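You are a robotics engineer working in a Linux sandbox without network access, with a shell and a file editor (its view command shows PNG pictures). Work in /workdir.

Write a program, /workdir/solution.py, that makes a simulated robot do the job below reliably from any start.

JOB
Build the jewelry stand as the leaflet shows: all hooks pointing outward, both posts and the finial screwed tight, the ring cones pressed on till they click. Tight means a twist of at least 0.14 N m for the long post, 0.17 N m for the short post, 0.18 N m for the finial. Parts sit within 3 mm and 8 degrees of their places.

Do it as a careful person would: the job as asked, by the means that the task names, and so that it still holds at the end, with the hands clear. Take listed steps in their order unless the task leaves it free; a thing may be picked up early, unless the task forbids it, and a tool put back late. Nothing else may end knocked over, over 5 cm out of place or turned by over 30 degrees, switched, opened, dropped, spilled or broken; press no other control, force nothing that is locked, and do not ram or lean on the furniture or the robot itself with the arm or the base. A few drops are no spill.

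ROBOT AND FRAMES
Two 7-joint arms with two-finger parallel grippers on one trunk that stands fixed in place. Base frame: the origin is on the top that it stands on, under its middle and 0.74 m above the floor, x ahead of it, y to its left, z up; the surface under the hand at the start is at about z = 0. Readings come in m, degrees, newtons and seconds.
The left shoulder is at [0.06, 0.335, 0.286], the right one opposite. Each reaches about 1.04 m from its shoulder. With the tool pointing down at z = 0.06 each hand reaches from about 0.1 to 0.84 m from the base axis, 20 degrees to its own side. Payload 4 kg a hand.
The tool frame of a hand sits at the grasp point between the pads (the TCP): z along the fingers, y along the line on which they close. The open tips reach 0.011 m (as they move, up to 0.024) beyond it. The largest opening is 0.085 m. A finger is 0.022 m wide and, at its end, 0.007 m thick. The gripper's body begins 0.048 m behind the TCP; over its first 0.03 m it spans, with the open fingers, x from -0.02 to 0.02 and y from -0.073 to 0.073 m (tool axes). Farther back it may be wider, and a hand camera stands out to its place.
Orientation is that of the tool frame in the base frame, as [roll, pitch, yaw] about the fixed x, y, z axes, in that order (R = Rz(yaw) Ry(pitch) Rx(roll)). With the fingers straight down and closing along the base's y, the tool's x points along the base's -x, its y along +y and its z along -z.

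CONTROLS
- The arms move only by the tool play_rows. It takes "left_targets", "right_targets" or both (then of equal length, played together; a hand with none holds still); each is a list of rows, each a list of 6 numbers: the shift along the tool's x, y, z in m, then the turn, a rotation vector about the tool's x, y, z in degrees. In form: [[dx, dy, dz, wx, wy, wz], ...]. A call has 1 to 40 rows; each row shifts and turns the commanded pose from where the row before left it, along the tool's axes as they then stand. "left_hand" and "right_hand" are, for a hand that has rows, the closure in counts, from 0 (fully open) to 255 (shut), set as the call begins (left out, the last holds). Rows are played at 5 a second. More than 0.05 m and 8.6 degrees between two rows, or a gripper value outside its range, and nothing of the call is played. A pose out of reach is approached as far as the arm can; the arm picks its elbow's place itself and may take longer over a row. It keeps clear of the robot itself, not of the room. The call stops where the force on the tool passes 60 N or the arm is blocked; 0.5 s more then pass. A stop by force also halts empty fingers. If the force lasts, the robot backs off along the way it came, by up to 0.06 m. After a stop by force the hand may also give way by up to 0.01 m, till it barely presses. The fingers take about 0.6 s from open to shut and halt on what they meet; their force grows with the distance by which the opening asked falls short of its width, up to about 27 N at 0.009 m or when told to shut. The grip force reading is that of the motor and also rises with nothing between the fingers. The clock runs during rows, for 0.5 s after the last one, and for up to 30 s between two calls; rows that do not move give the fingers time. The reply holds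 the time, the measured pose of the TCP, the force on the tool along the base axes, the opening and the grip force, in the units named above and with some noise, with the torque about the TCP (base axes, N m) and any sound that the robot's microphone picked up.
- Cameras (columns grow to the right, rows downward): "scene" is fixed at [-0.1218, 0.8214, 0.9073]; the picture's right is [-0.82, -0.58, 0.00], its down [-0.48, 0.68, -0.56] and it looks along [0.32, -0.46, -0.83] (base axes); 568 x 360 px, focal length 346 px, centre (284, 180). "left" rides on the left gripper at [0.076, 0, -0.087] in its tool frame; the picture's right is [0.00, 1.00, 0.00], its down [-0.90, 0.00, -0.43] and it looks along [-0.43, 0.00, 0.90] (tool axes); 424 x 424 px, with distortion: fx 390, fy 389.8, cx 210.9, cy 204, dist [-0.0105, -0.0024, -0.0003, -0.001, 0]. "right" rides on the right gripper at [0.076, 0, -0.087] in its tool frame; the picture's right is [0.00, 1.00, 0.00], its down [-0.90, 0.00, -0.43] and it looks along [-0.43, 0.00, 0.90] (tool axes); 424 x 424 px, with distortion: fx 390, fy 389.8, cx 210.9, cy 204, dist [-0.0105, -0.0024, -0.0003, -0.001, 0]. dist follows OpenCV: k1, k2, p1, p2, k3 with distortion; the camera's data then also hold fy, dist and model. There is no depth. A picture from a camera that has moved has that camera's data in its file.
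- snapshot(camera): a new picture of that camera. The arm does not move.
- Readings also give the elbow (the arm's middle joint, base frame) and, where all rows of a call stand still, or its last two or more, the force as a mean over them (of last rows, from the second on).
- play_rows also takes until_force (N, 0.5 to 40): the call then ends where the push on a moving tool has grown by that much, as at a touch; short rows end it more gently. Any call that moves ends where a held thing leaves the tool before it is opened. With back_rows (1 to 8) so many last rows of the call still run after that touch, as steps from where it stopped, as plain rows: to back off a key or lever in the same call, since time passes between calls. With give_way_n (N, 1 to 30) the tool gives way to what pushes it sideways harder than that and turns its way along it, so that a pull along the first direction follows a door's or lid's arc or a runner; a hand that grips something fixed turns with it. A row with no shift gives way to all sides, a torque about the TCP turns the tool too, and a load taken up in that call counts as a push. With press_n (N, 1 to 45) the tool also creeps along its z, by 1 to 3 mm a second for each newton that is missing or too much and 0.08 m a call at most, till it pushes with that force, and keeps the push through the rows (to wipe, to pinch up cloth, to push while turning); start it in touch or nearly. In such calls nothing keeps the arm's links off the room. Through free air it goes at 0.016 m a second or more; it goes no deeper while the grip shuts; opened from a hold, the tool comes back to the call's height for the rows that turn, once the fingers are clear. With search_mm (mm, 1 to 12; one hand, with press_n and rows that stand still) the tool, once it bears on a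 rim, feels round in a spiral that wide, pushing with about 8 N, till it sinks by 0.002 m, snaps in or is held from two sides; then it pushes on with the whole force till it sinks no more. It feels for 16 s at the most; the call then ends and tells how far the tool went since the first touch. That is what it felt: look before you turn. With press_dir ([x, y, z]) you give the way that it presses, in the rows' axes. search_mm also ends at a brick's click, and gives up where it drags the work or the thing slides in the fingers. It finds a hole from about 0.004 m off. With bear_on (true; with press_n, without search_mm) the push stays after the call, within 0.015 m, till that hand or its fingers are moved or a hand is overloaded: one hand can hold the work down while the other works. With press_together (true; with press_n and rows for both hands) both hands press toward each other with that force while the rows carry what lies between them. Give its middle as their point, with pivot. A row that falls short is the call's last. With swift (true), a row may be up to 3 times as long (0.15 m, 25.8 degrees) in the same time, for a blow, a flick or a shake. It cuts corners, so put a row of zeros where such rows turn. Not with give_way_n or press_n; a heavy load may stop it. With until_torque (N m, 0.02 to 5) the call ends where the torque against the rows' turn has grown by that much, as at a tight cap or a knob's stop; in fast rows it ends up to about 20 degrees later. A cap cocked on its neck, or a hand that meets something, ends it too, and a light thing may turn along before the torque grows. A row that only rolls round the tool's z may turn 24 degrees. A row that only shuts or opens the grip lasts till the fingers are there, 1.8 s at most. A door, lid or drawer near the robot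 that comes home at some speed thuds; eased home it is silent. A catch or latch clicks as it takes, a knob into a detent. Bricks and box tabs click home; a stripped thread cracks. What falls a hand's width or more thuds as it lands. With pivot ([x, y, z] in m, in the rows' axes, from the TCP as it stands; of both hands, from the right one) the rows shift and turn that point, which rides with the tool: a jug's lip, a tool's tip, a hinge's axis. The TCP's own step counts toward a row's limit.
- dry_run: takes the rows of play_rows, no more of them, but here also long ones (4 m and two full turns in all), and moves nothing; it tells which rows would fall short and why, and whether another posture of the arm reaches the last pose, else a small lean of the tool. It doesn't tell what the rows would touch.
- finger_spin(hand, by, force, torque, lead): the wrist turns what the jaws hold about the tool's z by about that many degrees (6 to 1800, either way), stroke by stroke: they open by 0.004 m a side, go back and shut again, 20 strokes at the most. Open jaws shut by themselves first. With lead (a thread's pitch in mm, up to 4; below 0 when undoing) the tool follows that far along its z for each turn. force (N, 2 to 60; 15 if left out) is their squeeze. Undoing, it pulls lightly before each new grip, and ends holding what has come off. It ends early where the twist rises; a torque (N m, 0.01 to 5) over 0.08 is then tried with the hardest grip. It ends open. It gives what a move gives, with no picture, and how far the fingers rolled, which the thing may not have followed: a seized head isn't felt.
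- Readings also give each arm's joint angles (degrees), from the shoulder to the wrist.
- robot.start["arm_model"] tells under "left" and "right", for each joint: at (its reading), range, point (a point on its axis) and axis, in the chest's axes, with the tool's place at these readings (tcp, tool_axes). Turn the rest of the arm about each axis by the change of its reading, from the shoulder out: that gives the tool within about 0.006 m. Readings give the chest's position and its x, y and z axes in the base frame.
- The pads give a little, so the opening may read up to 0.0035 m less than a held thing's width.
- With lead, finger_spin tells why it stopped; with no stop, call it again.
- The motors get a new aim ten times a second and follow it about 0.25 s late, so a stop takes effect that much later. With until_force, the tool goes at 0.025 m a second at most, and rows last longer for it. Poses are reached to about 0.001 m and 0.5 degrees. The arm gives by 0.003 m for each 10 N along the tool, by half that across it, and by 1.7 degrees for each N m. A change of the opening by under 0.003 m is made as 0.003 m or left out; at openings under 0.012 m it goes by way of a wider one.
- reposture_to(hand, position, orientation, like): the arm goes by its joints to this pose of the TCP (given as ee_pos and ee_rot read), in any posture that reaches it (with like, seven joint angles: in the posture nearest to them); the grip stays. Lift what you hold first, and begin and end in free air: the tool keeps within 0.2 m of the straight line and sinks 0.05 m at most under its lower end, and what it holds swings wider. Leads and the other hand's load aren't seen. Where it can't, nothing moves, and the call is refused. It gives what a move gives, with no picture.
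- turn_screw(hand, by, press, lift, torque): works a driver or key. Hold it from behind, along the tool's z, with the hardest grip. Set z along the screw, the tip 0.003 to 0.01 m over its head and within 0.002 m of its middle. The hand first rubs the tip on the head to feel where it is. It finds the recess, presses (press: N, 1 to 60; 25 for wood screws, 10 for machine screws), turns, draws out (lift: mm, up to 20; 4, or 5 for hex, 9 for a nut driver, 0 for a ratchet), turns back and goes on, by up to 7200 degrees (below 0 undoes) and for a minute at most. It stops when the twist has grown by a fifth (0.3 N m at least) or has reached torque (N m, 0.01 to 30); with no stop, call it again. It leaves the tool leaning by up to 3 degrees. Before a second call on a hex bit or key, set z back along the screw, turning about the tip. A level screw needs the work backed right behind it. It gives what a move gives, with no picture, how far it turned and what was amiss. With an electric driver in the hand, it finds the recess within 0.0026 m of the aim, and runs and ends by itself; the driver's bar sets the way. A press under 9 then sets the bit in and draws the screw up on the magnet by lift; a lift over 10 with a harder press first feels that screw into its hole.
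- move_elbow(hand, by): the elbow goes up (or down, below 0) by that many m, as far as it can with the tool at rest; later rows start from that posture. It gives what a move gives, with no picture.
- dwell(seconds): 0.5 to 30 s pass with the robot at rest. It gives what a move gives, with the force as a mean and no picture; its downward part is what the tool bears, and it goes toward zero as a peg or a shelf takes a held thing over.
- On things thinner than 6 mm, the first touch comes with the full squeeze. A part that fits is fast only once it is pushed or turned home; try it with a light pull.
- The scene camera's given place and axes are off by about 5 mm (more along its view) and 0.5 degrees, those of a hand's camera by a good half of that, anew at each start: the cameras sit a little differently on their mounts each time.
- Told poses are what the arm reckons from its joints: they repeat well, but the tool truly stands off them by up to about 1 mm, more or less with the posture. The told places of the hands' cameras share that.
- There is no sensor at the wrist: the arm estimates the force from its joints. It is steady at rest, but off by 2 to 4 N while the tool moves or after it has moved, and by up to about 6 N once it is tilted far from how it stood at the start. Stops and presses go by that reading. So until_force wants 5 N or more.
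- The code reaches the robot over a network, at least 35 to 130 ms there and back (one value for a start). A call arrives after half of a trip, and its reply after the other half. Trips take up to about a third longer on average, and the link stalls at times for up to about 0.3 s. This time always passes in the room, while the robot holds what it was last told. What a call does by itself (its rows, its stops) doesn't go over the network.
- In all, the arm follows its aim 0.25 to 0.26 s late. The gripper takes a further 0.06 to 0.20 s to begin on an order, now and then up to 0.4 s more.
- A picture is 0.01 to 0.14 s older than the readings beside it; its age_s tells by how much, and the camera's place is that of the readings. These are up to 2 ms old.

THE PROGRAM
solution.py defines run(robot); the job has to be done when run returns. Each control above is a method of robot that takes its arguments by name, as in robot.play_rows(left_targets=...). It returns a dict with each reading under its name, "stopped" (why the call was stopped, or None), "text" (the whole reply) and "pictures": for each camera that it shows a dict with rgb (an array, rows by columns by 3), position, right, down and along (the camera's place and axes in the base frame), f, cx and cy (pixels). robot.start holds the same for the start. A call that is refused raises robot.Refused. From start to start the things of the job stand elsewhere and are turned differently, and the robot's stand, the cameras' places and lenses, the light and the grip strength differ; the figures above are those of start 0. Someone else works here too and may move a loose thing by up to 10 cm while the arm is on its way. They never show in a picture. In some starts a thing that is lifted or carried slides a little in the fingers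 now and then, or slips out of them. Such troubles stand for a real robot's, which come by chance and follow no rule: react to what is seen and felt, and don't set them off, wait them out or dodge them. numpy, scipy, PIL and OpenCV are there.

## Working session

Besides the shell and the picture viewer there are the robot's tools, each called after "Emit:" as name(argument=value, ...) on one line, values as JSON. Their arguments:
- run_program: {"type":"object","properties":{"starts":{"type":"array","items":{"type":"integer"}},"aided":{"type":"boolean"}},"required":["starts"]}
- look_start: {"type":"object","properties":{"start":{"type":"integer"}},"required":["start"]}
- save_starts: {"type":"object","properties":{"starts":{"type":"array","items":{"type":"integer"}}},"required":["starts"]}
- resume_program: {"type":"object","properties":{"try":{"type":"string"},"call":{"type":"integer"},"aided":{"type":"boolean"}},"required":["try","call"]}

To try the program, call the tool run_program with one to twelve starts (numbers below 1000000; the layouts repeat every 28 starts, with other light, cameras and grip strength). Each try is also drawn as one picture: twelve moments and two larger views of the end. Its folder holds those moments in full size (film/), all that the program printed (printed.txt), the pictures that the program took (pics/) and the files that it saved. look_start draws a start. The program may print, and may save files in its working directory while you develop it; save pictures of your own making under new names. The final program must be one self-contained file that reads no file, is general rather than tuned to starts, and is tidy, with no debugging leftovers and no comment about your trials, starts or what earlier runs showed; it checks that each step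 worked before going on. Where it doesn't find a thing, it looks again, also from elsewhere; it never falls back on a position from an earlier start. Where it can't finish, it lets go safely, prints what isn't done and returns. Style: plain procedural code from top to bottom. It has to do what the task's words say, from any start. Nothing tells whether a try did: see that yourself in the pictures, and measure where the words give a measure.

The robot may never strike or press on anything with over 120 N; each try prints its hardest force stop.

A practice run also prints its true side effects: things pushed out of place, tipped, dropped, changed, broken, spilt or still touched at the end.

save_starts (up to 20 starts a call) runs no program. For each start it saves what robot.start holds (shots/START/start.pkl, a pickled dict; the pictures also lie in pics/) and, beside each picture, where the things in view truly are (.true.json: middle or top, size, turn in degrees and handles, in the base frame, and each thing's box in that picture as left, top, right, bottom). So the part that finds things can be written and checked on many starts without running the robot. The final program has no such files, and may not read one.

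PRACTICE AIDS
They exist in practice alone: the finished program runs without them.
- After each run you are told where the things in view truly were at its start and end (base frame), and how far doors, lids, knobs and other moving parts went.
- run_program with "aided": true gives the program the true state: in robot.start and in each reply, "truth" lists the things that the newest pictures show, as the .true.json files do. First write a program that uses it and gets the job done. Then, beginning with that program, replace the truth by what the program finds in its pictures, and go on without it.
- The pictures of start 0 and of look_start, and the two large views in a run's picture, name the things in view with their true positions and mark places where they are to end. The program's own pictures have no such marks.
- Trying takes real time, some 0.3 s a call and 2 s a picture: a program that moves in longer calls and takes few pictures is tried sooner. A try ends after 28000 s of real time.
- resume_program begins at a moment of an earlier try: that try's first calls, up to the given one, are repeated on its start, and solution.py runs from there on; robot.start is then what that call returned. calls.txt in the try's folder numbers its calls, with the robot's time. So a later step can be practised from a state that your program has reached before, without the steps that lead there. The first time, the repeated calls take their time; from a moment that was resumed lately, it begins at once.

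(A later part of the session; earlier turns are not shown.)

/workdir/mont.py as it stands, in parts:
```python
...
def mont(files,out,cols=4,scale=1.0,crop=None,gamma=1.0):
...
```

View /workdir/tmp/m.png

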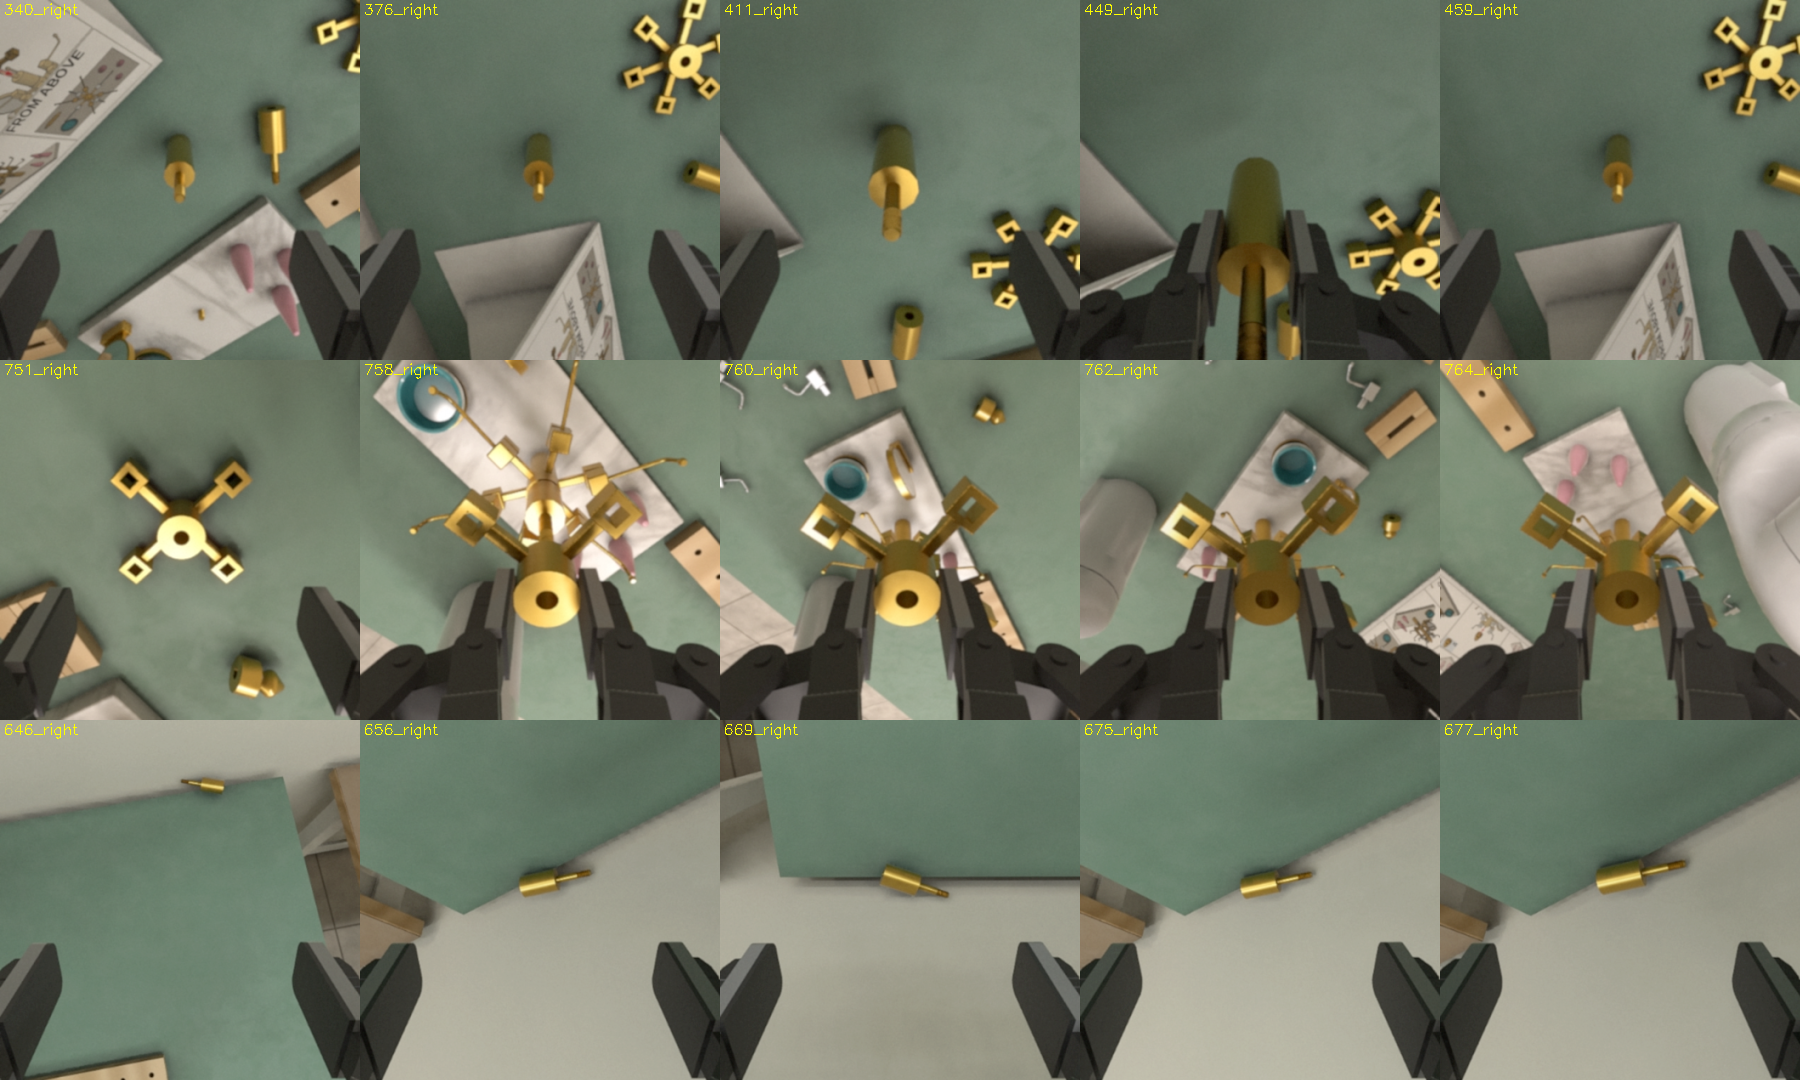

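View /workdir/tmp/m2.png

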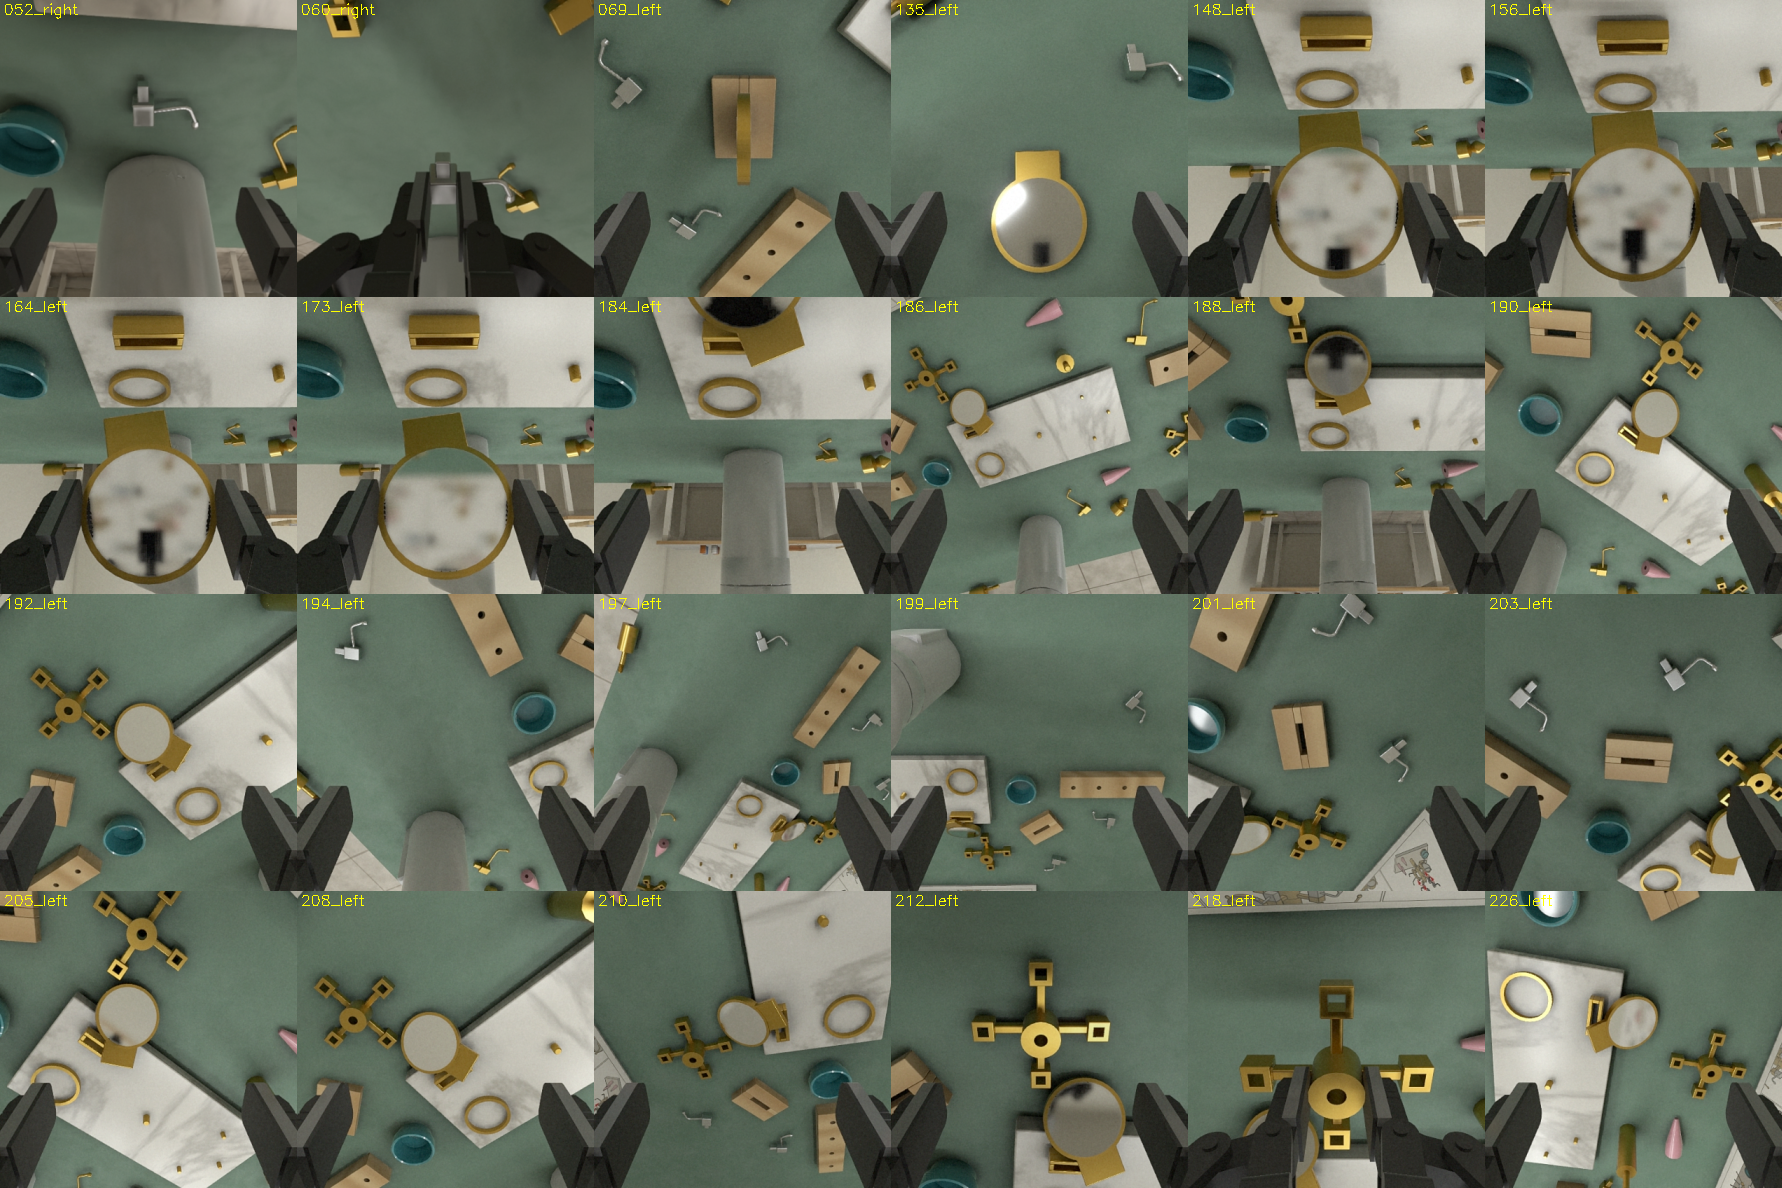

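```bash
cd /workdir && python - <<'E'
import glob,os
from mont import mont
d=sorted(glob.glob(f'runs/074_start2830/pics/*.png'),key=lambda f:int(os.path.basename(f).split('_')[0])); print(len(d))
mont(d[-56:],'tmp/m.png',8,.56,gamma=.8)
E
sed -n 58,106p src/a_base.py; grep -n "def usable_pixels" -A10 src/f_finding.py; grep -n "^def search(" -A32 src/f_finding.py; grep -n "^def examine" -A30 src/g_survey.py; grep -n "^def look_at" src/g_survey.py; ls runs/060_start2224/c*.pkl | wc -l
```

```text
161
    return make_pose(twist[:3], Rotation.from_rotvec(twist[3:]).as_matrix())


def gap(a, b):
    """Distance in metres and angle in degrees between two poses."""
    cos = (np.trace(a[:3, :3].T @ b[:3, :3]) - 1) / 2
    return np.linalg.norm(a[:3, 3] - b[:3, 3]), np.degrees(np.arccos(np.clip(cos, -1, 1)))


def heading(vector):
    return np.degrees(np.arctan2(vector[1], vector[0]))


def wrap(degrees, period=360):
    return (degrees + period / 2) % period - period / 2


# ---------------------------------------------------------------- arm kinematics

def arm_chain(hand, joints):
    """Elbow, wrist and tool pose for joint angles that are all counted about +z and +y."""
    upper = shift(*SHOULDER[hand]) @ turn("z", joints[0]) @ turn("y", joints[1]) @ shift(z=UPPER_ARM)
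    lower = upper @ turn("z", joints[2]) @ turn("y", joints[3]) @ shift(z=FOREARM)
    tool = lower @ turn("z", joints[4]) @ turn("y", joints[5]) @ turn("z", joints[6] + 180) @ shift(z=WRIST_TO_TCP)
    return upper[:3, 3], lower[:3, 3], tool


def freedom(joints):
    """How far, in degrees, postures are from the singular ones, in which the arm cannot tell the force on its tool."""
    return np.hypot(joints[..., 5], np.minimum(np.abs(joints[..., 1]), np.abs(np.abs(joints[..., 4]) - 90)))


def solve_arm(hand, tools, room=6):
    """For each of many tool poses, the two elbow-up postures; NaN where out of reach or too near the wrist's limits."""
    reach = tools[:, :3, 3] - WRIST_TO_TCP * tools[:, :3, 2] - SHOULDER[hand]
    span = np.linalg.norm(reach, axis=1)
    bend = np.arccos(np.clip((span ** 2 - UPPER_ARM ** 2 - FOREARM ** 2) / (2 * UPPER_ARM * FOREARM), -1, 1))
    rise = np.arccos(np.clip((span ** 2 + UPPER_ARM ** 2 - FOREARM ** 2) / (2 * UPPER_ARM * span), -1, 1))
    swing, lean = np.arctan2(reach[:, 1], reach[:, 0]), np.arccos(reach[:, 2] / span) - rise
    wrist = Rotation.from_euler("ZY", np.c_[swing, lean + bend]).as_matrix().transpose(0, 2, 1) @ tools[:, :3, :3]
    first = np.degrees(np.c_[swing, lean, 0 * lean, bend, np.arctan2(wrist[:, 1, 2], wrist[:, 0, 2]),
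                             np.arccos(wrist[:, 2, 2].clip(-1, 1)), np.arctan2(-wrist[:, 2, 1], wrist[:, 2, 0])])
    both = np.stack([first, wrap(first * [1, 1, 1, 1, 1, -1, 1] + [0, 0, 0, 0, 180, 0, 180])], 1)
    usable = (np.abs(both[..., 4:]) < np.array([175, 117, 175]) - room).all(2) & (np.abs(span - 0.4895) < 0.2375)[:, None]
    return np.where((usable & (freedom(both) > 15))[..., None], both, np.nan)


def postures(hand, tool, room=10):
    return sorted([joints for joints in solve_arm(hand, tool[None], room)[0] if np.isfinite(joints[0])], key=lambda joints: abs(joints[4]))
37:def usable_pixels(view, covers):
38-    """The pixels that the fingers, what they hold and some other things leave free."""
39-    return view["free"] & ~cv2.dilate(silhouette(view, solids_of(covers + [state["held"]] * bool(state["held"]))), disc(5))
40-
41-
42-def best_overlays(view, evidence, pixel, rests, floor, scale):
43-    """Slides the outlines of some kinds and resting poses over the evidence round a pixel, and gives their poses, the best first."""
44-    small = cv2.resize(evidence, None, fx=scale, fy=scale, interpolation=cv2.INTER_AREA)
45-    rows, columns = np.nonzero(small > 0.1)
46-    spot, padded, overlays = back_project(view, pixel, floor + 0.01)[0], np.pad(small, 200), []
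47-    for kind, rest in rests if len(rows) else ():
98:def search(view, colour, free):
99-    """The parts of one colour that a view shows lying about. What only looks a little like one is noted in the view."""
100-    found, wanted = [], [kind for kind in SHAPE if COLOUR[kind] == colour and (kind == "slab" or len(fitted(kind)) < COUNT[kind])]
101-    left = (view[colour] > 0.4).astype(np.uint8) & free
102-    if colour != "marble":
103-        left &= cv2.dilate(bare_table(view), disc(30)) | view["slab"]
104-    count, labels = cv2.connectedComponents(cv2.dilate(left, disc(3)))
105-    for label in range(1, count):
106-        blob = left & (labels == label)
107-        while blob.any():
108-            pixel = np.argwhere(blob).mean(0)[::-1]
109-            spot = back_project(view, pixel, 0.01)[0]
110-            distance = np.linalg.norm(spot - view["eye"][:3, 3])
111-            area = blob.sum() * (1000 * distance / view["lens"][0, 0]) ** 2
112-            kinds = [kind for kind in wanted if area > LEAST_AREA[kind]]
113-            if not kinds or distance > 0.9 or inside(spot[None], state["edges"])[0] < 0:
114-                break
115-            on_slab = colour != "marble" and (np.abs(apply(inverse(state["slab"]["pose"]), spot)[:2]) < [0.145, 0.065]).all()
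116-            evidence = (np.where(left & ~cv2.dilate(blob, disc(2)), 0.3, view[colour]) - 0.3).astype(np.float32) * free
117-            evidence = np.where(cv2.dilate(blob, disc(4)), evidence, np.minimum(evidence, 0))
118-            scale = min(1, distance / 0.45) / (5 if colour == "marble" else 1)
119-            overlays = best_overlays(view, evidence, pixel, [(kind, rest) for kind in kinds for rest in RESTS[kind]], SLAB_TOP * on_slab, scale)
120-            judged = [judge(view, kind, pose, free, evidence) for kind, pose in overlays[:8]]
121-            best = max(judged, key=lambda thing: thing["gain"] * (0.3 + thing["match"]), default=None)
122-            if best is None or best["gain"] <= 0:
123-                break
124-            if best["match"] > 0.55 and best["shown"] > 0.45 and (on_slab or best["green"] > 0.3):
125-                found.append({key: best[key] for key in ("kind", "pose", "fitted", "match", "shown", "trust")})
126-            elif on_slab or best["green"] > 0.3:
127-                view["oddities"] += [(best["match"], kind, middle_of(best)) for kind in kinds if right_metal(view, kind, blob)]
128-            blob &= ~cv2.dilate(best["mask"], disc(3))
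129-            free = free & ~best["mask"]
130-    return found
97:def examine(kind, spot):
98-    """Looks from two sides for a part that may lie askew or on something."""
99-    others = [thing for thing in state["things"] if thing["fitted"] or np.linalg.norm(middle_of(thing) - spot) > 0.025]
100-    seen = [(view, usable_pixels(view, others)) for view in [look_at(spot, 0.28) for _ in range(2)]]
101-    around = placed([lathe((0, 75), (40, 75))], shift(*spot[:2]))
102-    clues = [(view, (view[COLOUR[kind]] * silhouette(view, around) - 0.3).astype(np.float32) * free) for view, free in seen]
103-    attitudes = [turn("y", pitch) @ turn("x", roll) for pitch in (0, 30, -30, 65, -65) for roll in range(0, 360, 45)]
104-    if kind in ROUND:
105-        attitudes = [turn("y", pitch) for pitch in range(0, 181, 15)]
106-    rests, fits = RESTS[kind] + [resting(kind, attitude) for attitude in attitudes], []
107-    for (view, evidence), (other_view, other_evidence) in (clues[::-1], clues):
108-        for _, pose in best_overlays(view, evidence, project(view, spot[None])[0], [(kind, rest) for rest in rests], 0, 0.6)[:16]:
109-            ray = view["eye"][:3, 3] - apply(pose, MIDDLE[kind])
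110-            lifted = [shift(*ray * height / ray[2]) @ pose for height in np.arange(-0.008, 0.04, 0.004)]
111-            pose = max(lifted, key=lambda option: (other_evidence * silhouette(other_view, placed(SHAPE[kind], option))).sum())
112-            fits.append(fit_loose(kind, pose, (4, 4, 4, 10, 10, 10), *seen))
113-    pose, match, _ = max(fits, key=lambda result: result[1] * (result[2] > 0.5), default=(None, 0, 0))
114-    note("EXAMINED", kind, match, pose if pose is None else pose[:3, 2:].ravel())
115-    if match > 0.6 and right_metal(view, kind, silhouette(view, placed(SHAPE[kind], pose))):
116-        found = {"kind": kind, "pose": pose, "fitted": False, "match": match, "trust": CERTAIN}
117-        state["things"] = [thing for thing in state["things"] if thing["fitted"] or not same_place(thing, found)] + [found]
118-
119-
120-def calibrate(hand, views):
121-    """Finds out how a camera truly sits, from the outline of its own fingers against bare table."""
122-    cells = grid(0.02, 0)
123-    bare = sum(pick_pixels(bare_table(view), project(view, cells)) for view in views) > 0
124-    reach = np.linalg.norm(cells[:, :2] - SHOULDER[hand][:2], axis=1)
125-    room = cKDTree(cells[~bare]).query(cells)[0] - np.maximum(reach - 0.55, 0)
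126-    for _ in range(3):
127-        spot = cells[np.argmax(room)]
69:def look_at(spot, distance, hands=HANDS, row=-0.05, along=(0, 0, 0)):
85
```

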